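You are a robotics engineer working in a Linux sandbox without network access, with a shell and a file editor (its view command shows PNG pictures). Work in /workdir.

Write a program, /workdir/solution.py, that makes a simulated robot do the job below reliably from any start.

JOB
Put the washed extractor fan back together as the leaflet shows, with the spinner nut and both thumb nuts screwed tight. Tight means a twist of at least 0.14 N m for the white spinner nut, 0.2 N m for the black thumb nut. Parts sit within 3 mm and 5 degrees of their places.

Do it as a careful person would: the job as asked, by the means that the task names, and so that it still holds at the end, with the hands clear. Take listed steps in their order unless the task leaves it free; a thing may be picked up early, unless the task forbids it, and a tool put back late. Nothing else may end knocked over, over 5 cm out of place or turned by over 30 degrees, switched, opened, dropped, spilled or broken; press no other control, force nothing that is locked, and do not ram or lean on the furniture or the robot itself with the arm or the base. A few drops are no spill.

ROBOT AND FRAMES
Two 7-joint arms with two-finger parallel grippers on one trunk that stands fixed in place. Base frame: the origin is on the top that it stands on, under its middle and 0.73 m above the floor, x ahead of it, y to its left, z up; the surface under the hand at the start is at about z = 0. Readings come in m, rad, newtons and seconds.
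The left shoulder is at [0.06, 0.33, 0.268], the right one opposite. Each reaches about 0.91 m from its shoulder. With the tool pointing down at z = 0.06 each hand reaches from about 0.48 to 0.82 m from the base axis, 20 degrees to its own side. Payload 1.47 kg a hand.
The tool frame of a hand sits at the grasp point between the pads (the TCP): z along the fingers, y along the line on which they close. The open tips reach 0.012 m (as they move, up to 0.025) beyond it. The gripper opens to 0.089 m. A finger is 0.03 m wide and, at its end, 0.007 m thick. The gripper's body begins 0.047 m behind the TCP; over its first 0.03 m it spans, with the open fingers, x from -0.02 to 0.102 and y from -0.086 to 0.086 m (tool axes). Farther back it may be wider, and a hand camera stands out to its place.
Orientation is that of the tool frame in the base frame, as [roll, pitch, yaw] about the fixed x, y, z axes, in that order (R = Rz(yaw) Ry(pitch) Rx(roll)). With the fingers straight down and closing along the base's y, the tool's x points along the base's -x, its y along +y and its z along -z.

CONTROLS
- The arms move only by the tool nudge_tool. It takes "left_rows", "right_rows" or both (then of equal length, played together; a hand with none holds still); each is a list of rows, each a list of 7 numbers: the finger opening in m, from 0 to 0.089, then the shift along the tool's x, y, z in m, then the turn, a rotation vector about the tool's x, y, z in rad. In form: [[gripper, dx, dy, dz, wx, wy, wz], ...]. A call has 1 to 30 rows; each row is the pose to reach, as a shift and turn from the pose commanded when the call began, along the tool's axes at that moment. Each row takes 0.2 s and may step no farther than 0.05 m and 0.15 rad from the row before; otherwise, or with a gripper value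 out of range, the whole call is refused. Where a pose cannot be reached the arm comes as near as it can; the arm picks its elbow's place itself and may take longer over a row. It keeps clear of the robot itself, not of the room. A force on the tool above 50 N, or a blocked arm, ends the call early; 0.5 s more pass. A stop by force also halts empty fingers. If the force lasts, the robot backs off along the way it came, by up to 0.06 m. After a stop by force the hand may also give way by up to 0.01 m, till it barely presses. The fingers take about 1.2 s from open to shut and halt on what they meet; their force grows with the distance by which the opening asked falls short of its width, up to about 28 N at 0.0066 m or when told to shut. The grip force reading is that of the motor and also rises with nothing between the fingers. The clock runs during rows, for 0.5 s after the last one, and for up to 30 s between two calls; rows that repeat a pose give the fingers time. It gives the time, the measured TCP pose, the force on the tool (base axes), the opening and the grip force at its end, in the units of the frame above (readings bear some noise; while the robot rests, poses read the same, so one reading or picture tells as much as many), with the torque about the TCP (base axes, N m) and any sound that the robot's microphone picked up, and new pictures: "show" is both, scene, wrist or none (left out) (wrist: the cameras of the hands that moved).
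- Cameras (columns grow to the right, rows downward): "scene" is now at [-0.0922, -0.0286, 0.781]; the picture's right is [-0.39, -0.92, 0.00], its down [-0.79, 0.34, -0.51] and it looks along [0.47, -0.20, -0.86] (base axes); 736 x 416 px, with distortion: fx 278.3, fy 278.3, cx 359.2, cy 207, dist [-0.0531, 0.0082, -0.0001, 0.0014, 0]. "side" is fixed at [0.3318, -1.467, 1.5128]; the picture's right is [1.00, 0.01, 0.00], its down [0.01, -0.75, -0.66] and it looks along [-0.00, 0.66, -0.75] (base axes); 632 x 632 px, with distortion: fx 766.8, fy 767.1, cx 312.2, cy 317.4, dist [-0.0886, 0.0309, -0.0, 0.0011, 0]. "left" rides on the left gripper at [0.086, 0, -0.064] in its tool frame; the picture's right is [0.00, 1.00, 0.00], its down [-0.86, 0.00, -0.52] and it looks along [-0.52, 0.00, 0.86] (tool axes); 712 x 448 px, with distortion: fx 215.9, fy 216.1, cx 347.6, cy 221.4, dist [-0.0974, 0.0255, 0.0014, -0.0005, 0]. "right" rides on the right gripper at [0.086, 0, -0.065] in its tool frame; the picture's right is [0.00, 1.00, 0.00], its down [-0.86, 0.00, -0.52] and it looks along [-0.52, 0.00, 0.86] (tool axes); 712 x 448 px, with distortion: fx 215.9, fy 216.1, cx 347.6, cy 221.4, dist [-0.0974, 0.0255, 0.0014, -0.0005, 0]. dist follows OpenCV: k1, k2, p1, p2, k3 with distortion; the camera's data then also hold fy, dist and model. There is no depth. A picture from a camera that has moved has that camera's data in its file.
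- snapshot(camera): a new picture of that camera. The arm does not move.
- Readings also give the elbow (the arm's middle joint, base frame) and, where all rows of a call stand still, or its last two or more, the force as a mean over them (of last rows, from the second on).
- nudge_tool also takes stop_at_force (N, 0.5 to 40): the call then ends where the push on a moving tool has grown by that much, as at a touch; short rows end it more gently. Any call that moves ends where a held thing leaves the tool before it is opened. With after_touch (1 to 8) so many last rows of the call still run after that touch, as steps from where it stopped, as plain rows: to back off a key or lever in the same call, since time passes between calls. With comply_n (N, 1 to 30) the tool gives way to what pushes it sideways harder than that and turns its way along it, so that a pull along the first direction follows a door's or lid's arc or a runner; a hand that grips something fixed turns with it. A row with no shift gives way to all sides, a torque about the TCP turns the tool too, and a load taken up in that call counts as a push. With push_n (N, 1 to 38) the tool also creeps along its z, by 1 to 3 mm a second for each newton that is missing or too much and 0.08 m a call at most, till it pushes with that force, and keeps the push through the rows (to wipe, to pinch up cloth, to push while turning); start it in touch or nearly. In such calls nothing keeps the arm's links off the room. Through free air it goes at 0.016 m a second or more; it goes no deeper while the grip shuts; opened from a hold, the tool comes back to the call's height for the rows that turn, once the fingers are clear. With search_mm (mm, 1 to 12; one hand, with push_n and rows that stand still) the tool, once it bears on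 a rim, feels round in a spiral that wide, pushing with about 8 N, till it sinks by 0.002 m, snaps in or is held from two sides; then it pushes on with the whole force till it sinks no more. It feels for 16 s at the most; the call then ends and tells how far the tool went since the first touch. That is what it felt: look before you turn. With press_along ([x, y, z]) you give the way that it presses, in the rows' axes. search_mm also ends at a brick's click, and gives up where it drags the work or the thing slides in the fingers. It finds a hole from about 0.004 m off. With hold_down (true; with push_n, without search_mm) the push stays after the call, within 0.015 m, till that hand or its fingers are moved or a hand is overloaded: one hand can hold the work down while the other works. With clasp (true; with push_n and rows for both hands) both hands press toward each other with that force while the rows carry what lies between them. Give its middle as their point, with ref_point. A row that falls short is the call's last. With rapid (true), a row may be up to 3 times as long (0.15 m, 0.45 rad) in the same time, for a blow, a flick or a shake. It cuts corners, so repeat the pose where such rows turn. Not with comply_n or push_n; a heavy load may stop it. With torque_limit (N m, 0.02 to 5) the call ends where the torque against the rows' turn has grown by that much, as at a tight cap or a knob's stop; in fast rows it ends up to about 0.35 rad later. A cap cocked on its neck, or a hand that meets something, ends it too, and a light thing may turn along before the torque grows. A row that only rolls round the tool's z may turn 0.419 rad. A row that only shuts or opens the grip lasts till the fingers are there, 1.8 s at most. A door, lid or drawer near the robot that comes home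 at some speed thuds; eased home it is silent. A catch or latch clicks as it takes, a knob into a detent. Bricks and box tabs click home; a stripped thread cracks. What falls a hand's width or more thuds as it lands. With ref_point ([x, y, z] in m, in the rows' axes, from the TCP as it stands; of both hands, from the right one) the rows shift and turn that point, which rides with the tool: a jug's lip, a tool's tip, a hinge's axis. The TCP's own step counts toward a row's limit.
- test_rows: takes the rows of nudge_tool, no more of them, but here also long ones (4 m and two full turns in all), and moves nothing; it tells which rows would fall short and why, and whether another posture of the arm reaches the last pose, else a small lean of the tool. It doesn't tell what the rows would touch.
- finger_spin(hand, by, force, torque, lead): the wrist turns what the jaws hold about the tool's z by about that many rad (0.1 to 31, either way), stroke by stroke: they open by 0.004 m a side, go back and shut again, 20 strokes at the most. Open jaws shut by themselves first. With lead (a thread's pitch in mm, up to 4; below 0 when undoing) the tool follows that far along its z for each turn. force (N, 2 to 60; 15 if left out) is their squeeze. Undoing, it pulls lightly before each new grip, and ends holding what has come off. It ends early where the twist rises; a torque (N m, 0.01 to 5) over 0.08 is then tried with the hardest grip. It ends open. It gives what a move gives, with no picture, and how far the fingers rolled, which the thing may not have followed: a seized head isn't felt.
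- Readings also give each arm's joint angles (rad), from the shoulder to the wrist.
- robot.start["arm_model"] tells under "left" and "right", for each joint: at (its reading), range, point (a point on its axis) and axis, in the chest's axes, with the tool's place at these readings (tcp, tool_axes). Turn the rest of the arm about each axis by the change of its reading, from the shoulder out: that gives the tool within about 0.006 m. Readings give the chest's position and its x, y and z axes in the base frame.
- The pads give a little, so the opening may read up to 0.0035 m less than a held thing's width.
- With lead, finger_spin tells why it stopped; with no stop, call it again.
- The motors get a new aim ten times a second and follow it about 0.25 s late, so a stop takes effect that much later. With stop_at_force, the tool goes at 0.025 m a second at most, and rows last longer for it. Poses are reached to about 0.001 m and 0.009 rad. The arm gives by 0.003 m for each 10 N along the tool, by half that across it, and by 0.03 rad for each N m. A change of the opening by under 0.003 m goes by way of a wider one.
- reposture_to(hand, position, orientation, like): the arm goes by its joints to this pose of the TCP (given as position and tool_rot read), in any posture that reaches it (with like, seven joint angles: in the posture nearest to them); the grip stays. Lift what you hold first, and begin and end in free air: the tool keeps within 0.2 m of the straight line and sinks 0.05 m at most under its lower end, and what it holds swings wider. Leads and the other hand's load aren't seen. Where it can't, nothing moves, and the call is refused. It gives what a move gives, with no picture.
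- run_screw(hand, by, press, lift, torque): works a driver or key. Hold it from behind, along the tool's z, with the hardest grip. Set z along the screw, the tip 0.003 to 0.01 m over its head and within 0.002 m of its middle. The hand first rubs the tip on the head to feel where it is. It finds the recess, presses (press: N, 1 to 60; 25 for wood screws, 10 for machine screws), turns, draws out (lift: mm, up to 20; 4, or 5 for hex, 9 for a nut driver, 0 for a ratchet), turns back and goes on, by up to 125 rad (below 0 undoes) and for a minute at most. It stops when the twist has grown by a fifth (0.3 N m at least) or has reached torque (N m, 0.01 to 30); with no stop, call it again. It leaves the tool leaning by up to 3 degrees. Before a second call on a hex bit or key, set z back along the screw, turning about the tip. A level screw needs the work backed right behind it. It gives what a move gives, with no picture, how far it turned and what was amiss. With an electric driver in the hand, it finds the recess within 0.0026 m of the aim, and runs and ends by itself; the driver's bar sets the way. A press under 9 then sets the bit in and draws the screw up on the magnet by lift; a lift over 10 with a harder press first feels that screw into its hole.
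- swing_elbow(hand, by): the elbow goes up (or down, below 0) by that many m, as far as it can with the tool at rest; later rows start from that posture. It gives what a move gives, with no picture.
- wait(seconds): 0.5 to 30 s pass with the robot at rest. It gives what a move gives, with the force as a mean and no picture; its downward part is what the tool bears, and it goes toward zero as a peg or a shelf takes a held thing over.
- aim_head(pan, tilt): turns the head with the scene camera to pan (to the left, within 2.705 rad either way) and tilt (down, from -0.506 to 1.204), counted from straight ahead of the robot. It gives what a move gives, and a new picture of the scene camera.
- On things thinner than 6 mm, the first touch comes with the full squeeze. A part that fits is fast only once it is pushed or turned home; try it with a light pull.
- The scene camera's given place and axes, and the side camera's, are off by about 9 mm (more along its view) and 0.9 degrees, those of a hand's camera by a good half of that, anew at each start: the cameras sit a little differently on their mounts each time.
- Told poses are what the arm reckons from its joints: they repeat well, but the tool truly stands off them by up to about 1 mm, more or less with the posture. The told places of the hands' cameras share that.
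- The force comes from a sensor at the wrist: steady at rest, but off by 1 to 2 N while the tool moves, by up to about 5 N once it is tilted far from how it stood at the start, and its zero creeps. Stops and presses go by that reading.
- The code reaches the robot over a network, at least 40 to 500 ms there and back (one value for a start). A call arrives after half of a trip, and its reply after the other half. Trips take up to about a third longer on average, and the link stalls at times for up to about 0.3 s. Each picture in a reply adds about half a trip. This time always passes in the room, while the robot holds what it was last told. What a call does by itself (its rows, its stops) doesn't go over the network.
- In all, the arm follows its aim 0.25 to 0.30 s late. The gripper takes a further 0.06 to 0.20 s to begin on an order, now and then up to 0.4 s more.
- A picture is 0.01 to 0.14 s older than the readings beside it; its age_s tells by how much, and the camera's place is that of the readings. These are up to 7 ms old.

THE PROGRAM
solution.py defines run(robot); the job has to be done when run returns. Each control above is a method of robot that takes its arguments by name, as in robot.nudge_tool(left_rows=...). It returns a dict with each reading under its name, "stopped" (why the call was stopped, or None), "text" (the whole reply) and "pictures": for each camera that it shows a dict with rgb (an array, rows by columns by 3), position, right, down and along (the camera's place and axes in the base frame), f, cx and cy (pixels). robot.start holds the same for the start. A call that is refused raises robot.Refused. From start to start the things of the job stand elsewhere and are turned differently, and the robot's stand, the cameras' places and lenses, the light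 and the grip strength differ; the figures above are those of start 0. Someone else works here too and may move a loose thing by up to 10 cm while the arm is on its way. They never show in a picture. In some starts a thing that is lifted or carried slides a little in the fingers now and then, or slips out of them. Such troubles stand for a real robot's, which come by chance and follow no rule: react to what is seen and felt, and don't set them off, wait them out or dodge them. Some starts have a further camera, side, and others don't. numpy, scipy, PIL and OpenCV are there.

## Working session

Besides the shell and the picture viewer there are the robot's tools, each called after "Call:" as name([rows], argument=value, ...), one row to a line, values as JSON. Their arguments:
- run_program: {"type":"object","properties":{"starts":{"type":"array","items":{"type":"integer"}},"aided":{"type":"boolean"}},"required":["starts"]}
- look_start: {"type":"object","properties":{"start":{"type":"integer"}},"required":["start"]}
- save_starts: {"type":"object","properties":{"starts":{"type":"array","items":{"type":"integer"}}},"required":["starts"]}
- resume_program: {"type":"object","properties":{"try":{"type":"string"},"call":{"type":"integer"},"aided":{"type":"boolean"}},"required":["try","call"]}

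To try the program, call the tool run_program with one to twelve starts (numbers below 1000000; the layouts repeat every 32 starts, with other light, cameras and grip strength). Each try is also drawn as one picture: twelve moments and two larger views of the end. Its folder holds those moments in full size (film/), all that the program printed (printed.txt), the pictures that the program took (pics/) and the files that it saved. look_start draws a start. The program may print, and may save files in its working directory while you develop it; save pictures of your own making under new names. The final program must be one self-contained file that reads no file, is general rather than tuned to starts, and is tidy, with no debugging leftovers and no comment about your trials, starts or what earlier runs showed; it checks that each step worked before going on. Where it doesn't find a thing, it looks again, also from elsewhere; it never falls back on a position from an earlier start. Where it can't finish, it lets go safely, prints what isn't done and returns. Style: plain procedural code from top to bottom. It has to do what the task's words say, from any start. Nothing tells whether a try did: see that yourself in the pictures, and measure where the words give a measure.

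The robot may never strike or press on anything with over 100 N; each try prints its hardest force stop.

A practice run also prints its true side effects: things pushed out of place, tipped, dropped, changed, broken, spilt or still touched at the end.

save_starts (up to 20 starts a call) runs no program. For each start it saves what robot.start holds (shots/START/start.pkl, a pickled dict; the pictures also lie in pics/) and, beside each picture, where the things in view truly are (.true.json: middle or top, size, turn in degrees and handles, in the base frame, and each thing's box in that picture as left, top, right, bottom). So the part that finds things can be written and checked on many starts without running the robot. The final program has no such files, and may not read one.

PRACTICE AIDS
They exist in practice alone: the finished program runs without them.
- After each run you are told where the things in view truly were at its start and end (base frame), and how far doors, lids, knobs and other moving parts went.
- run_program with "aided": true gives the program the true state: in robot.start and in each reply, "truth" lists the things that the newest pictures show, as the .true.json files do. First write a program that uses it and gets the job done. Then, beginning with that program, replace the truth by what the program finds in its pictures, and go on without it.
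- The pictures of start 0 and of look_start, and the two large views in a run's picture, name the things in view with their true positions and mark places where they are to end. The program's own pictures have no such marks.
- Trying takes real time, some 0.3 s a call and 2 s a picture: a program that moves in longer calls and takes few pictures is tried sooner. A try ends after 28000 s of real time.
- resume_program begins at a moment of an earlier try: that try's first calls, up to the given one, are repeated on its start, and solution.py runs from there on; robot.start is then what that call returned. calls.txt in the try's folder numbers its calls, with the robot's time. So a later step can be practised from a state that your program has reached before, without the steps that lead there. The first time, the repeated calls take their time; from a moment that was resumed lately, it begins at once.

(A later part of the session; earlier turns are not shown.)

View /workdir/v/a.png

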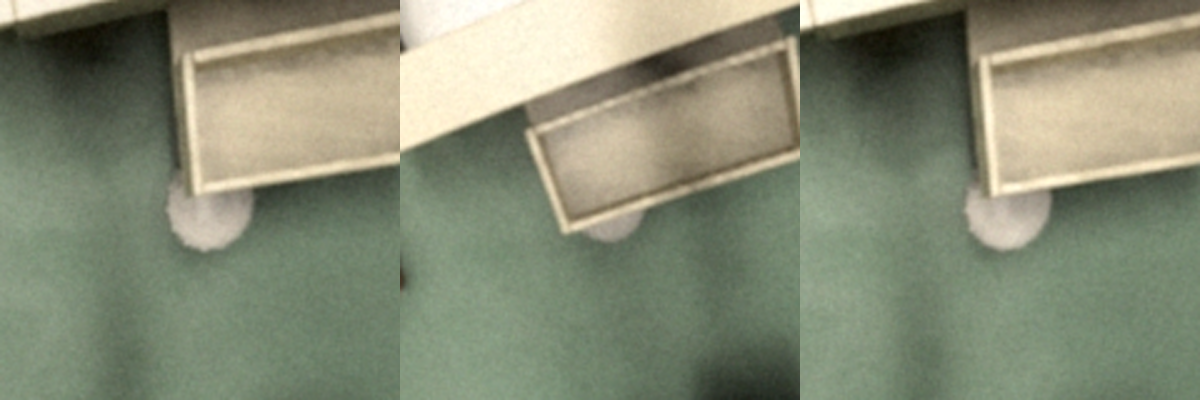

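```bash
cd /workdir && wc -l src/*.py && cat src/10_shapes.py
```

```text
## Context 4: slat_in_hand (cream step) ok. Flat slat plan: right grips across width 45 mm off centre, hand-over at 45 deg leans to left hand, left installs it
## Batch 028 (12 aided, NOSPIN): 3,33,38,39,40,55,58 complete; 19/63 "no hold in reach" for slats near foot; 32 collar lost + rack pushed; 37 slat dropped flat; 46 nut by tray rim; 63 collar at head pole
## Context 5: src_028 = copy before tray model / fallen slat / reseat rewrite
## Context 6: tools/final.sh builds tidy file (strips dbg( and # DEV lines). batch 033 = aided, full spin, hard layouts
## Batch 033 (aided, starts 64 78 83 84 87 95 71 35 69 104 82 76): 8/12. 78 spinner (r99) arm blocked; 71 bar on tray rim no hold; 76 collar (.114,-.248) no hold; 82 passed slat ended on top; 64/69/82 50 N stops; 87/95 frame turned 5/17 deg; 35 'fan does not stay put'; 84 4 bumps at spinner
batch 035 launched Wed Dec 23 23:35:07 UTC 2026
batch 035 (aided, src_035): ok 78 71 82 102 122 101 72; fail 76,113 (collar near foot: no hold), 115 (slat not seated, bar high), 61 (spinner moved near foot, blocked), 116 (spinner moved beside pocket)
  257 src/10_shapes.py
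  215 src/20_vision.py
  174 src/30_motion.py
  153 src/40_find.py
  256 src/50_grasp.py
  281 src/60_fit.py
   71 src/debug.py
   42 src/dev1.py
   15 src/dev2.py
   29 src/devlib.py
   37 src/main_collect.py
   51 src/main_full.py
   23 src/main_picks.py
   29 src/main_probe.py
 1633 total
"""Puts the extractor fan back together in the order of its leaflet.

Poses are 4 x 4 matrices in the base frame; lengths are in metres. The origin
of a part lies under its middle. A hand's heading is the direction of its tool
x axis, the side on which its camera rides.
"""
from types import SimpleNamespace

import cv2
import numpy as np
from scipy.optimize import least_squares
from scipy.spatial.transform import Rotation

# ---------------------------------------------------------------- dimensions

HANDS = ("right", "left")
ARM_FOOT = {"left": np.array([0.06, 0.33]), "right": np.array([0.06, -0.33])}
SIDE = {"left": 1.0, "right": -1.0}
SHOULDER_HEIGHT = 0.268
TIP = 0.0245             # from the TCP to the tips of nearly shut fingers
WIDE_OPEN = 0.089
TRAVEL_HEIGHT = 0.175
NUT_HEADING = 0.8        # leaves the wrist room for a nut's first turn
STROKE = 2.86            # how far the wrist turns a nut at one grip

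TRAY_HALF = (0.1394, 0.1794)
TRAY_FLOOR = 0.004
TRAY_TOP = 0.014
RIM_TOP = 0.084
RIM_OUTER = 0.108
RIM_INNER = 0.086
STUD_Y = 0.098
STUD_TOP = 0.114
SHAFT_TOP = 0.077
POCKET_X = -0.1328
POCKET_TOP = 0.0565
POCKET_FLOOR = 0.044
MOTOR_TOP = 0.028
COLLAR_TOP = 0.040
HUB_TOP = 0.066
PLATE_TOP = 0.005
RAIL_TOP = 0.014
SLOT_PITCH = 0.022
SLAT_TOP = 0.019
TAB_TOP = 0.009
BAR_TOP = 0.005


class Trouble(Exception):
    """A step did not work out, but may be tried again."""


class Stuck(Exception):
    """The job cannot go on."""


# --------------------------------------------------------------------- poses

def shift(x=0.0, y=0.0, z=0.0):
    pose = np.eye(4)
    pose[:3, 3] = x, y, z
    return pose


def turn(x=0.0, y=0.0, z=0.0):
    pose = np.eye(4)
    pose[:3, :3] = Rotation.from_rotvec([x, y, z]).as_matrix()
    return pose


def upright(x, y, z, yaw=0.0):
    return shift(x, y, z) @ turn(z=yaw)


DOWN = turn(x=np.pi)


def pointing_down(x, y, z, heading):
    return upright(x, y, z, heading) @ DOWN


def yaw_of(pose):
    return np.arctan2(pose[1, 0], pose[0, 0])


def wrap(angle):
    return (angle + np.pi) % (2 * np.pi) - np.pi


def direction(angle):
    return np.array([np.cos(angle), np.sin(angle)])


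def apply(pose, points):
    return np.asarray(points, float) @ pose[:3, :3].T + pose[:3, 3]


def as_step(pose):
    return np.r_[pose[:3, 3], Rotation.from_matrix(pose[:3, :3]).as_rotvec()]


def from_step(step):
    return shift(*step[:3]) @ turn(*step[3:])


def grid(xs, ys, zs):
    return np.stack(np.meshgrid(xs, ys, zs), -1).reshape(-1, 3)


def apart(a, b):
    return np.linalg.norm(a[:2, 3] - b[:2, 3])


# ------------------------------------------------------------------ outlines
# An outline has a row for each point on a level edge of a part: its place (3),
# the direction out of the part (2), the tint that falls off that way (3; zero
# for any change), and the range of the camera's lean toward that direction
# from which the edge shows (2).

BRIGHT = (0.33, 0.33, 0.33)
BLACK = (-0.6, -0.6, 0.6)
BLUE = (-0.7, 0.2, 0.5)
ORANGE = (0.6, 0.2, -0.7)
CREAM = (1.0, 1.0, -2.0)
BROWN = (1.0, -1.0, 0.0)
ANY = (0.0, 0.0, 0.0)
ALWAYS, FROM_BEHIND, FROM_OUTSIDE = (-9.0, 9.0), (-9.0, 0.06), (0.06, 9.0)


def edge(start, end, z, count, tint=BRIGHT, leans=ALWAYS):
    """A straight edge with the part on its left."""
    start, end = np.array(start, float), np.array(end, float)
    share = ((np.arange(count) + 0.5) / count)[:, None]
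    along = (end - start) / np.linalg.norm(end - start)
    return np.c_[start + share * (end - start), np.tile([z, along[1], -along[0], *tint, *leans], (count, 1))]


def placed(outline, x=0.0, y=0.0, z=0.0, yaw=0.0):
    pose = upright(x, y, z, yaw)
    return np.c_[apply(pose, outline[:, :3]), outline[:, 3:5] @ pose[:2, :2].T, outline[:, 5:]]


def repeated(outline, times):
    """An outline with its copies, evenly turned about the part's middle."""
    return np.vstack([placed(outline, yaw=2 * np.pi * k / times) for k in range(times)])


def hollow(outline):
    return outline * np.r_[1, 1, 1, -1, -1, np.ones(5)]


def oblong(half_x, half_y, z, count_x, count_y, tint=BRIGHT, leans=ALWAYS):
    a, b = half_x - 0.002, half_y - 0.002
    return repeated(np.vstack([edge((a, half_y), (-a, half_y), z, count_x, tint, leans),
                               edge((half_x, -b), (half_x, b), z, count_y, tint, leans)]), 2)


def circle(radius, z, count, tint=BRIGHT, leans=ALWAYS):
    return repeated(np.array([[radius, 0, z, 1, 0, *tint, *leans]]), count)


def flat_slat(z, leans):
    """A slat that lies on its side, with its tabs toward -y."""
    corners = 0.001 * np.array([(-74, -0.5), (-88, -0.5), (-88, -9.5), (-74, -9.5), (74, -9.5), (88, -9.5), (88, -0.5),
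                                (74, -0.5), (74, 9.5), (-74, 9.5), (-74, -0.5)])
    return np.vstack([edge(a, b, z, 16 if abs(a - b).max() > 0.1 else 2, leans=leans) for a, b in zip(corners, corners[1:])])


def black_ring(radius, hole, height):
    return np.vstack([circle(radius, height, 24, BLACK, FROM_BEHIND), circle(radius, 0.0, 24, BLACK, FROM_OUTSIDE),
                      hollow(circle(hole, height, 12))])


RIM = np.vstack([oblong(RIM_OUTER, RIM_OUTER, RIM_TOP, 24, 24), hollow(oblong(RIM_INNER, RIM_INNER, RIM_TOP, 24, 24))])
POCKET = placed(np.vstack([oblong(0.018, 0.0442, POCKET_TOP, 4, 12), hollow(oblong(0.0153, 0.0414, POCKET_TOP, 4, 12))]),
                x=POCKET_X)
TRAY_RIM = np.vstack([oblong(*TRAY_HALF, TRAY_TOP, 20, 26, BROWN, FROM_BEHIND), oblong(*TRAY_HALF, 0, 20, 26, BROWN, FROM_OUTSIDE)])
COLLAR = black_ring(0.012, 0.0046, 0.012)
THUMB_NUT = black_ring(0.013, 0.0031, 0.015)
SPINNER = np.vstack([circle(0.016, 0.0135, 32, leans=(-0.5, 9.0)), circle(0.0147, 0.0163, 32, leans=(-9.0, -0.5)),
                     circle(0.016, 0.0, 32, ANY, (0.3, 9.0))])
BLADE = 0.001 * np.array([(17, -12), (25, -23), (35, -32), (45, -33), (56, -30), (68, -16), (73, 2), (73, 17),
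                          (63, 22), (53, 19), (32, 6), (21, 3)])
BLADES = repeated(np.vstack([edge(a, b, 0.018, 1, BLUE) for a, b in zip(BLADE, BLADE[1:])]), 5)
HUB = np.vstack([circle(0.020, 0.026, 24, ANY), hollow(circle(0.00475, 0.026, 24))])
TRAP = np.vstack([oblong(0.040, 0.014, 0.030, 16, 8, ORANGE, FROM_BEHIND), oblong(0.040, 0.014, 0, 16, 8, ORANGE, FROM_OUTSIDE),
                  hollow(oblong(0.0375, 0.0115, 0.030, 6, 4, ANY))])
PANEL = np.vstack([
    repeated(np.vstack([edge((0.110, -0.11), (0.110, 0.11), PLATE_TOP, 20),
                        edge((0.088, 0.114), (-0.088, 0.114), RAIL_TOP, 16),
                        placed(hollow(circle(0.0039, RAIL_TOP, 8)), y=STUD_Y)]), 2),
    hollow(circle(0.0785, PLATE_TOP, 40))])
BAR = np.vstack([oblong(0.090, 0.017, BAR_TOP, 24, 6)]
                + [placed(hollow(circle(0.0039, BAR_TOP, 8)), x) for x in (-0.08, 0, 0.08)])
SLAT = repeated(np.vstack([edge((0.072, 0.0019), (-0.072, 0.0019), SLAT_TOP, 24),
                           edge((0.088, -0.001), (0.088, 0.001), TAB_TOP, 3),
                           edge((0.074, -0.001), (0.074, 0.001), SLAT_TOP, 5, leans=(0.08, 9.0))]), 2)
SLAT_SIDES = np.vstack([edge((0.060, 0.002), (0.025, 0.002), SLAT_TOP, 12, CREAM),
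                        edge((0.025, -0.002), (0.060, -0.002), SLAT_TOP, 12, CREAM),
                        edge((-0.04, 0.002), (-0.06, 0.002), SLAT_TOP, 4), edge((-0.06, -0.002), (-0.04, -0.002), SLAT_TOP, 4)])
FLAT_SLAT = np.vstack([flat_slat(0.004, FROM_BEHIND), flat_slat(0.0, FROM_OUTSIDE)])

FLAT = (0.01, 0.01, 0, 0, 0, 0.1)       # leeway of a fit, along and about a part's axes
RAISED = (0.01, 0.01, 0.01, 0, 0, 0.1)
FREE = (0.01, 0.01, 0.01, 0.1, 0.1, 0.1)
ROUND = (0.01, 0.01, 0.01, 0, 0, 0)


# --------------------------------------------------------------------- parts

def make_part(name, outline, tips, width, opening, entry, **more):
    """What there is to know about a kind of part.

    The fingers close along its y axis, from opening to width, with their tips
    at tips or up to slack higher, clear of its ledge. Each of its holds is a
    slide along x and a lean about y, the first being the usual one; turns is
    how many evenly spaced holds are alike. It is first sought by its rough
    outline at the given yaws, lying at the height floor. It is looked at aside
    of its seat and meets the fan at the height entry over it; a nut takes its
    thread at the height thread.
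    """
    usual = dict(hand="right", rough=outline, yaws=(0.0,), floor=0.002, leeway=ROUND, turns=24, holds=[(0.0, 0.0)],
                 slack=0.004, release=opening, weight=0.3, play=(0.003, 0.003, 0, 0, 0, 0), end=(0, 0, 0), aside=0.0,
                 ledge=0.0, thread=0.0)
    return SimpleNamespace(name=name, outline=outline, tips=tips, width=width, opening=opening, entry=entry,
                           size=abs(outline[:, :3]).max(0), **{**usual, **more})


LEANS = np.arange(0.0, 0.62, 0.075)
SMALL_HOLDS = [(slide, lean) for lean in LEANS for slide in (0.0, -0.004, 0.004, -0.008, 0.008) if lean < 0.2 or slide <= 0]
SLAT_HOLDS = [(0.0, -lean) for lean in LEANS] + [(0.0, lean) for lean in LEANS[1:-1]] + [(-0.03, -LEANS[-1])]
PARTS = {part.name: part for part in (
    make_part("collar", COLLAR, (0, 0, 0.003), 0.0236, 0.036, 0.049, holds=SMALL_HOLDS),
    make_part("propeller", HUB, (0, 0, 0.016), 0.040, 0.050, 0.037, holds=[(0.0, lean) for lean in LEANS], ledge=0.014,
              rough=BLADES, yaws=np.arange(0, 1.25, 0.06)),
    make_part("spinner nut", SPINNER, (0, 0, 0.004), 0.0318, 0.044, 0.011, holds=SMALL_HOLDS, slack=0.006,
              thread=0.0075, spin_at=0.004, torque=0.2),
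    make_part("oil trap", TRAP, (0.018, 0.01275, 0.016), 0.0025, 0.010, 0.0125, turns=2, slack=0.007, leeway=RAISED,
              holds=[(0.0, 0.2), (0.0, 0.35), (0.0, 0.0)],   # leaning gives the elbow room at the pocket
              rough=oblong(0.040, 0.014, 0.030, 14, 6, ORANGE), yaws=np.arange(0, np.pi, 0.08),
              play=(0.003, 0.003, 0.001, 0, 0.02, 0.005), end=(0.04, 0, 0), aside=-0.02),
    make_part("panel", PANEL, (0, 0.097, 0.006), 0.034, 0.046, 0.030, hand="left", turns=2, weight=1.9, leeway=FREE,
              holds=[(0.0, 0.0), (0.0, 0.2), (0.02, 0.3)], ledge=PLATE_TOP,
              rough=PANEL[::2], yaws=np.arange(0, np.pi, 0.03), floor=TRAY_FLOOR,
              play=(0.003, 0.003, 0.003, 0.01, 0.02, 0.005), end=(0, STUD_Y, 0), aside=0.06),
    make_part("slat", SLAT, (0, 0, 0.003), 0.004, 0.0115, 0.009, turns=2, holds=SLAT_HOLDS, slack=0.007, release=0.0075,
              leeway=RAISED, rough=SLAT[::2], yaws=np.arange(0, np.pi, np.pi / 120), floor=TRAY_FLOOR, end=(0.084, 0, 0)),
    make_part("clamp bar", BAR, (-0.047, 0, 0.0065), 0.014, 0.024, 0.016, hand="left", turns=2, weight=1.2, leeway=FREE,
              holds=[(0.0, 0.0), (0.0, 0.2), (0.0, 0.35), (0.094, 0.0), (0.094, 0.2)], ledge=BAR_TOP,
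              rough=BAR[::2], yaws=np.arange(0, np.pi, 0.03), floor=0.012,
              play=(0.003, 0.003, 0.003, 0, 0.02, 0.005), end=(0.08, 0, 0), aside=0.045),
    make_part("thumb nut", THUMB_NUT, (0, 0, 0.007), 0.0256, 0.038, 0.011, holds=SMALL_HOLDS,
              thread=0.0058, spin_at=0.009, torque=0.27))}
FALLEN_SLAT = make_part("slat", FLAT_SLAT, (0, 0, -0.006), 0.019, 0.028, 0.0, turns=2, slack=0.009, leeway=RAISED,
                        holds=[(slide, lean) for slide in (-0.06, -0.045, 0.045, 0.06) for lean in (0.0, -0.2, -0.4, 0.2)],
                        yaws=np.arange(0, 2 * np.pi, np.pi / 90))
PASSED_SLAT = SimpleNamespace(**{**vars(PARTS["slat"]), "hand": "left"})
```

```bash
cd /workdir && cat src/30_motion.py && cat src/50_grasp.py
```

```text
# -------------------------------------------------------------------- motion

ARM = {hand: {} for hand in HANDS}   # the commanded pose and opening of each hand
LAST = {}                            # the newest readings
OUT_OF_REACH = "out of reach"


def tool_of(hand):
    pose = shift(*LAST[hand + "_position"])
    pose[:3, :3] = Rotation.from_euler("xyz", LAST[hand + "_tool_rot"]).as_matrix()
    return pose


def gap_of(hand):
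    return LAST[hand + "_finger_gap"]


def rows_for(hand, poses, gap):
    back = np.linalg.inv(ARM[hand]["aim"])
    return [[float(gap), *map(float, as_step(back @ pose))] for pose in poses]


def play(robot, hand, poses, gap=None, **options):
    """Takes the tool through closely spaced poses; tells why it stopped, or None."""
    arm = ARM[hand]
    if gap is not None:
        arm["gap"] = float(np.clip(gap, 0, WIDE_OPEN))
    for first in range(0, len(poses), 20):
        part = poses[first:first + 20]
        LAST.update(robot.nudge_tool(**{hand + "_rows": rows_for(hand, part, arm["gap"])}, **options))
        arm["aim"] = part[-1]
        miss = as_step(np.linalg.inv(arm["aim"]) @ tool_of(hand))
        short = np.linalg.norm(miss[:3]) > 0.004 or np.linalg.norm(miss[3:]) > 0.04
        if LAST["stopped"] or "push_n" in options:
            arm["aim"] = tool_of(hand)
            return LAST["stopped"]
        if short:
            arm["aim"] = tool_of(hand)
            return OUT_OF_REACH
        if not options:
            arm["aim"] = arm["aim"] @ from_step(0.25 * miss)
    return None


def line(start, end, step=0.03, spin=0.12):
    whole = as_step(np.linalg.inv(start) @ end)
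    count = int(max(np.linalg.norm(whole[:3]) / step, np.linalg.norm(whole[3:]) / spin)) + 1
    return [start @ from_step(whole * (k + 1) / count) for k in range(count)]


def bearing(hand, place):
    offset = place[:2] - ARM_FOOT[hand]
    return np.arctan2(offset[1], offset[0]), np.linalg.norm(offset)


def twist_of(hand, pose):
    """The heading counted from the arm's own direction; the wrist stops near +-pi."""
    return wrap(yaw_of(pose) - bearing(hand, pose[:3, 3])[0])


def swing(hand, start, end):
    """Poses from start to end that keep off the arm's foot and the wrist's stop."""
    wrist = SIDE[hand] * LAST[hand + "_joint angles"][6]
    twists = [wrist + wrap(twist_of(hand, start) - wrist), twist_of(hand, end)]
    angles, radii = np.array([bearing(hand, pose[:3, 3]) for pose in (start, end)]).T
    leans = np.array([as_step(np.linalg.inv(pointing_down(*pose[:3, 3], yaw_of(pose))) @ pose)
                      for pose in (start, end)])
    dense = []
    for share in np.linspace(0, 1, 201):
        mix = np.array([1 - share, share])
        chord = mix @ [start[:3, 3], end[:3, 3]]
        radius = max(bearing(hand, chord)[1], min(0.28, mix @ radii))
        place = ARM_FOOT[hand] + radius * direction(mix @ angles)
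        dense.append(pointing_down(*place, chord[2], mix @ (angles + twists)) @ from_step(mix @ leans))
    steps = [as_step(np.linalg.inv(a) @ b) for a, b in zip(dense, dense[1:])]
    cost = np.cumsum([0] + [max(np.linalg.norm(s[:3]) / 0.04, np.linalg.norm(s[3:]) / 0.13) for s in steps])
    marks = np.linspace(0, cost[-1], int(cost[-1]) + 2)[1:-1]
    return [dense[np.searchsorted(cost, mark)] for mark in marks] + [end]


def lifted(pose, height):
    return shift(z=max(height - pose[2, 3], 0.0)) @ pose


def way_up(hand, pose, height, step=0.03):
    """Poses from a pose straight up to a height; close to the arm's foot they bow out along the heading."""
    climb = height - pose[2, 3]
    if climb < 0.003:
        return []
    out = 1.2 * max(0.125 - bearing(hand, pose[:3, 3])[1], 0) * direction(yaw_of(pose))
    return [shift(*out * np.clip((z - 0.012) / 0.03, 0, 1), z) @ pose
            for z in np.linspace(0, climb, int(climb / step) + 2)[1:]]


def route(hand, start, end, height=TRAVEL_HEIGHT):
    """Up to the given height, across, and down again."""
    up, down = ([pose] + way_up(hand, pose, height) for pose in (start, end))
    return up[1:] + swing(hand, up[-1], down[-1]) + down[-2::-1]


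def reposture(robot, hand, pose):
    """Brings the arm into its plain posture, with the elbow up: over a pose, or else a little farther out."""
    rise(robot, hand, 0.25)
    sign, angle = -SIDE[hand], bearing(hand, pose[:3, 3])[0]
    for goal in (lifted(pose, 0.25), pointing_down(*(ARM_FOOT[hand] + 0.38 * direction(angle)), 0.28, angle)):
        like = [sign * angle, -0.2, 0.0, 2.2, 0.0, 1.0, -sign * twist_of(hand, goal)]
        try:
            LAST.update(robot.reposture_to(
                hand=hand, position=[float(v) for v in goal[:3, 3]], like=[float(v) for v in like],
                orientation=[float(v) for v in Rotation.from_matrix(goal[:3, :3]).as_euler("xyz")]))
        except robot.Refused:
            continue
        ARM[hand]["aim"] = tool_of(hand)
        dbg("  repostured", LAST[hand + "_joint angles"])
        return


def go(robot, hand, pose, gap=None, height=TRAVEL_HEIGHT):
    stop = play(robot, hand, route(hand, ARM[hand]["aim"], pose, height), gap)
    if stop == OUT_OF_REACH:
        dbg("  go: out of reach", status(hand), LAST[hand + "_joint angles"], went()[:200])
        reposture(robot, hand, pose)
        stop = play(robot, hand, route(hand, ARM[hand]["aim"], pose, height), gap)
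    if stop:
        raise Trouble(f"the {hand} hand was stopped on its way ({stop})")


def within_reach(robot, hand, pose, gap):
    """Whether the hand can go to a pose by its usual route."""
    poses = route(hand, ARM[hand]["aim"], pose)
    poses = poses[::-1][::len(poses) // 25 + 1][::-1]
    try:
        reply = robot.test_rows(**{hand + "_rows": rows_for(hand, poses, gap)})
    except robot.Refused:
        return False
    return f"{hand} hand would fall short" not in reply


def grip(robot, hand, gap):
    play(robot, hand, [ARM[hand]["aim"]], gap)


def feel_to(robot, hand, pose, force=4.0):
    """Moves straight and slowly; tells whether a touch stopped the hand."""
    return play(robot, hand, line(ARM[hand]["aim"], pose, 0.005), stop_at_force=force) is not None


def rise(robot, hand, height=TRAVEL_HEIGHT):
    return play(robot, hand, way_up(hand, ARM[hand]["aim"], height, 0.02))


def roll(robot, hand, angle, **options):
    """Rolls the tool by up to a stroke about its own axis; tells why it stopped, or None."""
    angles = np.linspace(0, angle, int(abs(angle) / 0.41) + 2)[1:]
    return play(robot, hand, [ARM[hand]["aim"] @ turn(z=one) for one in angles], **options)


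def look(robot, hand):
    picture = robot.snapshot(camera=hand)["pictures"][hand]
    return make_view(picture, hand, tool_of(hand), gap_of(hand))


def camera_over(place, height, heading):
    """The tool pose, at that height, that has the camera straight above a place."""
    return pointing_down(*(place[:2] - 0.086 * direction(heading)), height, heading)


def park(robot, hand):
    angle = 1.35 * SIDE[hand]
    rest = pointing_down(*(ARM_FOOT[hand] + 0.36 * direction(angle)), 0.28, angle)
    if apart(ARM[hand]["aim"], rest) > 0.02:
        go(robot, hand, rest, height=0.2)


# ------------------------------------------------------------------ grasping

FAILED = []   # tool poses at which a grasp went wrong


def finger_points(gap):
    reach = gap / 2 + np.array([0.0, 0.004, 0.008])
    return grid(np.linspace(-0.015, 0.015, 7), np.r_[reach, -reach], TIP - np.array([0.0, 0.005, 0.010, 0.015]))


def body_points(gap):
    """Points on the hand's hull behind the finger tips."""
    return np.vstack([
        grid([-0.015, 0.015], [gap / 2 + extra, -gap / 2 - extra], [z])
        for extra, z in ((0.013, 0.017), (0.013, -0.008), (0.03, -0.02), (0.045, -0.04), (0.045, -0.06))]
        + [grid([-0.022, 0.022], np.linspace(-0.05, 0.05, 5), [-0.047, -0.075]), grid([-0.04, 0.04], [-0.03, 0, 0.03], [-0.08])])


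CAMERA_POINTS = grid([0.07, 0.085, 0.102], np.linspace(-0.045, 0.045, 5), [-0.054])


def clearance(points):
    """How far points stay from the fan, the tray's rim and rack, and the foot of the head's pole."""
    boxes = [(FAN.pose, (0, 0), (RIM_OUTER, RIM_OUTER), RIM_TOP), (FAN.pose, (POCKET_X, 0), (0.018, 0.045), 0.075),
             (np.eye(4), (-0.02, 0), (0.097, 0.027), 0.105), (np.eye(4), (-0.03, 0), (0.055, 0.025), 0.5)]
    if FAN.top > RIM_TOP:
        boxes.append((FAN.pose, (0, 0), (0.114, 0.116), FAN.top))
    for side in (1, -1):
        boxes += [(FAN.pose, (0, side * STUD_Y), (0.012, 0.012), STUD_TOP),
                  (TRAY.pose, (side * (TRAY_HALF[0] - 0.003), 0), (0.003, TRAY_HALF[1]), TRAY_TOP),
                  (TRAY.pose, (0, side * (TRAY_HALF[1] - 0.003)), (TRAY_HALF[0], 0.003), TRAY_TOP),
                  (TRAY.pose, (-0.040, -0.079 + side * 0.081), (0.082, 0.005), 0.012)]
    room = np.inf
    for pose, middle, half, top in boxes:
        local = (points - pose[:3, 3]) @ pose[:3, :3]
        outside = np.maximum(np.c_[abs(local[:, :2] - middle) - half, local[:, 2] - top], 0)
        room = min(room, np.linalg.norm(outside, axis=1).min())
    return room


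def clutter_map(view, middle, z, own=0.0):
    """A function that tells how busy the picture is at given places; bare table or tray gives zero."""
    step, half = 0.002, 0.2
    colours, seen, places = plan_view(view, middle, half, z, step)
    shades = cv2.GaussianBlur(np.log(np.maximum(colours, 0) + 25), (0, 0), 0.7)
    busy = np.clip((np.hypot(*np.gradient(shades, axis=(0, 1))).max(2) - 0.035) / 0.1, 0, 1)
    busy[~seen] = 0.3
    busy[np.linalg.norm(places[..., :2] - middle, axis=2) < own] = 0
    busy = cv2.GaussianBlur(cv2.dilate(busy, np.ones((3, 3))), (0, 0), 1.0)

    def at(points):
        cells = np.clip(np.round((points[:, :2] - middle + half) / step).astype(int), 0, len(busy) - 1)
        return busy[cells[:, 0], cells[:, 1]]
    return at


def hold_of(part, slide=0.0, lean=0.0):
    """The tool's pose in the part's axes; leaning, the fingers grip with their lower corner."""
    x, y, z = part.tips
    corner = 0.015 * np.sin(lean)
    tips = shift(x + slide - corner, y, max(z, min(z, part.ledge + 0.002) + abs(corner)))
    return tips @ turn(y=lean) @ DOWN @ shift(z=-TIP)


def elbow_room(hand, tool):
    """How much nearer the wrist could come to the shoulder before the elbow is folded up."""
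    x, y, z = apply(np.linalg.inv(tool), [*ARM_FOOT[hand], SHOULDER_HEIGHT])
    return np.hypot(max(np.hypot(x, y) - 0.076, 0), z + 0.247) - 0.135


def hand_cost(hand, tool, gap, clutter):
    """How cramped a tool pose is; infinite where the hand or the arm has no room."""
    elbow = min(elbow_room(hand, tool), elbow_room(hand, shift(z=0.038) @ tool))
    if abs(twist_of(hand, tool)) > 2.8 or elbow < 0.001:
        return np.inf
    fingers, camera = apply(tool, finger_points(gap)), apply(tool, CAMERA_POINTS)
    room = min(clearance(fingers), clearance(np.vstack([apply(tool, body_points(gap)), camera])) - 0.001)
    if room < 0.0005 or camera[:, 2].min() < 0.018:
        return np.inf
    failed = sum(np.exp(-np.linalg.norm(as_step(np.linalg.inv(other) @ tool) * [50, 50, 50, 3, 3, 3])) for other in FAILED)
    return (clutter(fingers).mean() + 0.3 * clutter(fingers).max() + clutter(camera[camera[:, 2] < 0.042]).sum() / 15
            + failed + 0.0015 / min(room, 0.02) + 15 * max(0.012 - elbow, 0)
            + 0.02 * abs(twist_of(hand, tool) - SIDE[hand]))


def first_in_reach(robot, part, options):
    """Of (cost, pose, hold) options, the cheapest that the arm reaches."""
    options = sorted((option for option in options if option[0] < np.inf), key=lambda option: option[0])
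    for cost, pose, hold in options[:60]:
        if within_reach(robot, part.hand, pose @ hold, part.opening):
            dbg("  choice", round(cost, 2), mm(pose), mm6(np.linalg.inv(DOWN) @ hold), [o[0] for o in options].index(cost), "of", len(options))
            return pose, hold
    raise Trouble("no hold is within reach")


def plan_grasp(robot, part, pose, view):
    """The part's pose, turned to suit the hand, and the hold on it."""
    own = part.width / 2 + 0.005 if part.turns > 2 else 0.0 if part is FALLEN_SLAT else 0.1
    clutter = clutter_map(view, pose[:2, 3], pose[2, 3] + 0.008, own)
    options = []
    for k in range(part.turns):
        spin = turn(z=2 * np.pi * k / part.turns)
        for slide, lean in part.holds:
            hold = hold_of(part, slide, lean)
            cost = hand_cost(part.hand, pose @ spin @ hold, part.opening, clutter)
            odd = lean - part.holds[0][1]
            cost += 8 * abs(slide) + 0.2 * (odd != 0) + 0.3 * abs(odd) + 0.1 * (odd > 0)
            options.append((cost, pose, spin @ hold) if part is FALLEN_SLAT else (cost, pose @ spin, hold))
    return first_in_reach(robot, part, options)


def holding(hand):
    return ARM[hand]["gap"] == 0 and gap_of(hand) > 0.0012 and LAST[hand + "_grip_force"] > 8


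def held_part():
    return next((ARM[hand]["part"] for hand in HANDS if holding(hand)), None)


def expect_held(part):
    if not holding(part.hand):
        raise Trouble(f"the {part.name} slipped out of the fingers")


def close_on(robot, part, pose, hold):
    """Shuts the fingers on a part and notes how it lies in them; tells whether they have it."""
    hand = part.hand
    grip(robot, hand, 0.0)
    dbg("  shut", status(hand))
    slip = as_step(np.linalg.inv(tool_of(hand)) @ pose @ hold)
    ARM[hand].update(part=part, gauged=False, held=from_step(slip * [1, 0, 1, 0, 1, 0]) @ np.linalg.inv(hold))
    return holding(hand) and -min(0.005, 0.6 * part.width) < gap_of(hand) - part.width < 0.003


def take(robot, part, pose, hold):
    """Comes down on a part from just above, grips it and lifts it."""
    hand, tool = part.hand, pose @ hold
    play(robot, hand, line(ARM[hand]["aim"], shift(z=0.032) @ tool), part.opening)
    unloaded = LAST[hand + "_ft_force"][2]
    if part.release < part.opening:   # narrow the fingers once they are astride, to pass the neighbours
        feel_to(robot, hand, shift(z=0.011) @ tool)
        grip(robot, hand, part.release)
    feel_to(robot, hand, tool)
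    if tool_of(hand)[2, 3] - tool[2, 3] > part.slack:
        raise Trouble(f"the fingers did not get down beside the {part.name}")
    low = ARM[hand]["aim"]
    if close_on(robot, part, pose, hold):
        rise(robot, hand, low[2, 3] + 0.010)
        dbg("  load", round(unloaded - LAST[hand + "_ft_force"][2], 1))
        if unloaded - LAST[hand + "_ft_force"][2] < part.weight + 2.0:
            rise(robot, hand)
            return
        feel_to(robot, hand, low, 8.0)
    grip(robot, hand, part.release)
    raise Trouble(f"the fingers did not close on the {part.name} alone")


def pick(robot, part, pose, view):
    """Has a close look at a part that was seen in a view, and takes it."""
    pose, hold = plan_grasp(robot, part, pose, view)
    FAILED.append(pose @ hold)
    go(robot, part.hand, shift(z=0.038) @ pose @ hold, part.opening)
    views = [view, look(robot, part.hand)]
    pose, share = refine(views, part.outline, pose, part.leeway, (8, 5, 3, 1.5, 1.5))
    dbg("  hover", mm(pose), round(share, 2), "truth", tr(part.name, pose))
    if share < (0.3 if part is FALLEN_SLAT else 0.4) or not -0.004 < pose[2, 3] < 0.04:
        raise Trouble(f"the {part.name} is no longer where it was")
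    floor = floor_under(pose[:2, 3]) if part.hand == "right" else part.floor
    doubt = 0.003 if part.leeway == FREE or part is FALLEN_SLAT else 0.006
    if abs(floor - pose[2, 3]) < doubt and pose[2, 2] > np.cos(0.025):
        pose = refine(views, part.outline, upright(*pose[:2, 3], floor, yaw_of(pose)),
                      np.multiply(part.leeway, (1, 1, 0, 0, 0, 1)), (2, 1.5))[0]
    ARM[part.hand]["source"] = pose
    take(robot, part, pose, hold)
    FAILED.clear()
    expect_held(part)
    TAKEN.append(pose)


def badly_held(part):
    """Whether a round part is held leaning, or a slat that was taken by its edges has snapped round."""
    if part is FALLEN_SLAT:
        return gap_of(part.hand) < 0.012
    return part.turns > 2 and ARM[part.hand]["held"][2, 2] > -0.998


def bare_spot(robot, part, hold):
    """A pose for a held part on a bare spot where the hand has room."""
    hand = part.hand
    angle, _ = bearing(hand, tool_of(hand)[:3, 3])
    spans = np.outer(np.maximum(abs(part.rough[:, :2]).max(0) + 0.01, 0.036), np.linspace(-1, 1, 11))
    options = []
    for view in SURVEYS[hand]:
        middle = camera_of(view)[:2, 3]
        clutter = clutter_map(view, middle, 0.004)
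        for place in middle + grid(np.arange(-0.14, 0.15, 0.02), np.arange(-0.14, 0.15, 0.02), [0])[:, :2]:
            azimuth, radius = bearing(hand, place)
            if not 0.23 < radius < 0.45 or place[0] < 0.05:
                continue
            for yaw in (azimuth, azimuth + 1.2, azimuth - 1.2):
                pose = upright(*place, floor_under(place), yaw)
                around = apply(pose, grid(*spans, [0.0]))
                if clearance(around) > 0.008:
                    options.append((3 * clutter(around).mean() + 0.05 * abs(azimuth - angle)
                                    + hand_cost(hand, pose @ hold, part.opening, clutter), pose, hold))
    return first_in_reach(robot, part, options)[0]


def set_down(robot, hand):
    """Puts a held part back; a badly held one goes to a bare spot, a slat aslant so that it comes to lie flat."""
    part = ARM[hand]["part"]
    hold = turn(x=0.45 * (part is FALLEN_SLAT and badly_held(part))) @ np.linalg.inv(ARM[hand]["held"])
    pose = bare_spot(robot, part, hold) if badly_held(part) else ARM[hand]["source"]
    go(robot, hand, shift(z=0.03) @ pose @ hold)
    feel_to(robot, hand, shift(z=-0.004) @ pose @ hold, 3.0)
    dbg("  set down", mm(tool_of(hand) @ ARM[hand]["held"]), status(hand))
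    grip(robot, hand, min(part.release, gap_of(hand) + 0.01))
    play(robot, hand, [ARM[hand]["aim"] @ shift(z=-0.004 * k) for k in range(1, 4)])
    rise(robot, hand)
    HINTS[part.name].append(pose)


def pass_to_left(robot):
    """Hands a slat that the right hand holds by its edges to the left one, which takes it by its faces."""
    held, hold = ARM["right"]["held"], hold_of(PASSED_SLAT)
    beside_fan = FAN.pose[1, 3] - np.copysign(0.21, FAN.pose[1, 3])
    go(robot, "right", shift(0.33, beside_fan, 0.18) @ turn(x=np.pi / 4) @ np.linalg.inv(held))
    expect_held(FALLEN_SLAT)
    if badly_held(FALLEN_SLAT):
        raise Trouble("the slat has turned over in the fingers")
    pose = tool_of("right") @ held @ turn(x=-np.pi / 2) @ shift(0, -0.002, -SLAT_TOP / 2)
    go(robot, "left", pose @ hold @ shift(z=-0.06), 0.028)
    dbg("  passing", status("left"), status("right"), look(robot, "left") and "", tr("slat", pose), mm(pose))
    passed = not feel_to(robot, "left", pose @ hold) and close_on(robot, PASSED_SLAT, pose, hold)
    ARM["left"]["source"] = upright(0.33, beside_fan, TRAY_FLOOR)
    leaving = "right" if passed else "left"
    grip(robot, leaving, 0.028)
    play(robot, leaving, line(ARM[leaving]["aim"], ARM[leaving]["aim"] @ shift(z=-0.08)))
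    dbg("  passed", passed, status("left"), status("right"))
    park(robot, leaving)
    if not passed:
        raise Trouble("the left hand did not get hold of the slat")


def fetch(robot, part):
    """Finds a loose part and picks it up, with the other hand out of the way."""
    for hand in HANDS:
        if hand != part.hand or hand not in MOUNT:
            park(robot, hand)
    if part.hand not in MOUNT:
        calibrate(robot, part.hand)
    kind, pose, view = locate(robot, part)
    HINTS[part.name].append(pose)
    pick(robot, kind, pose, view)
```

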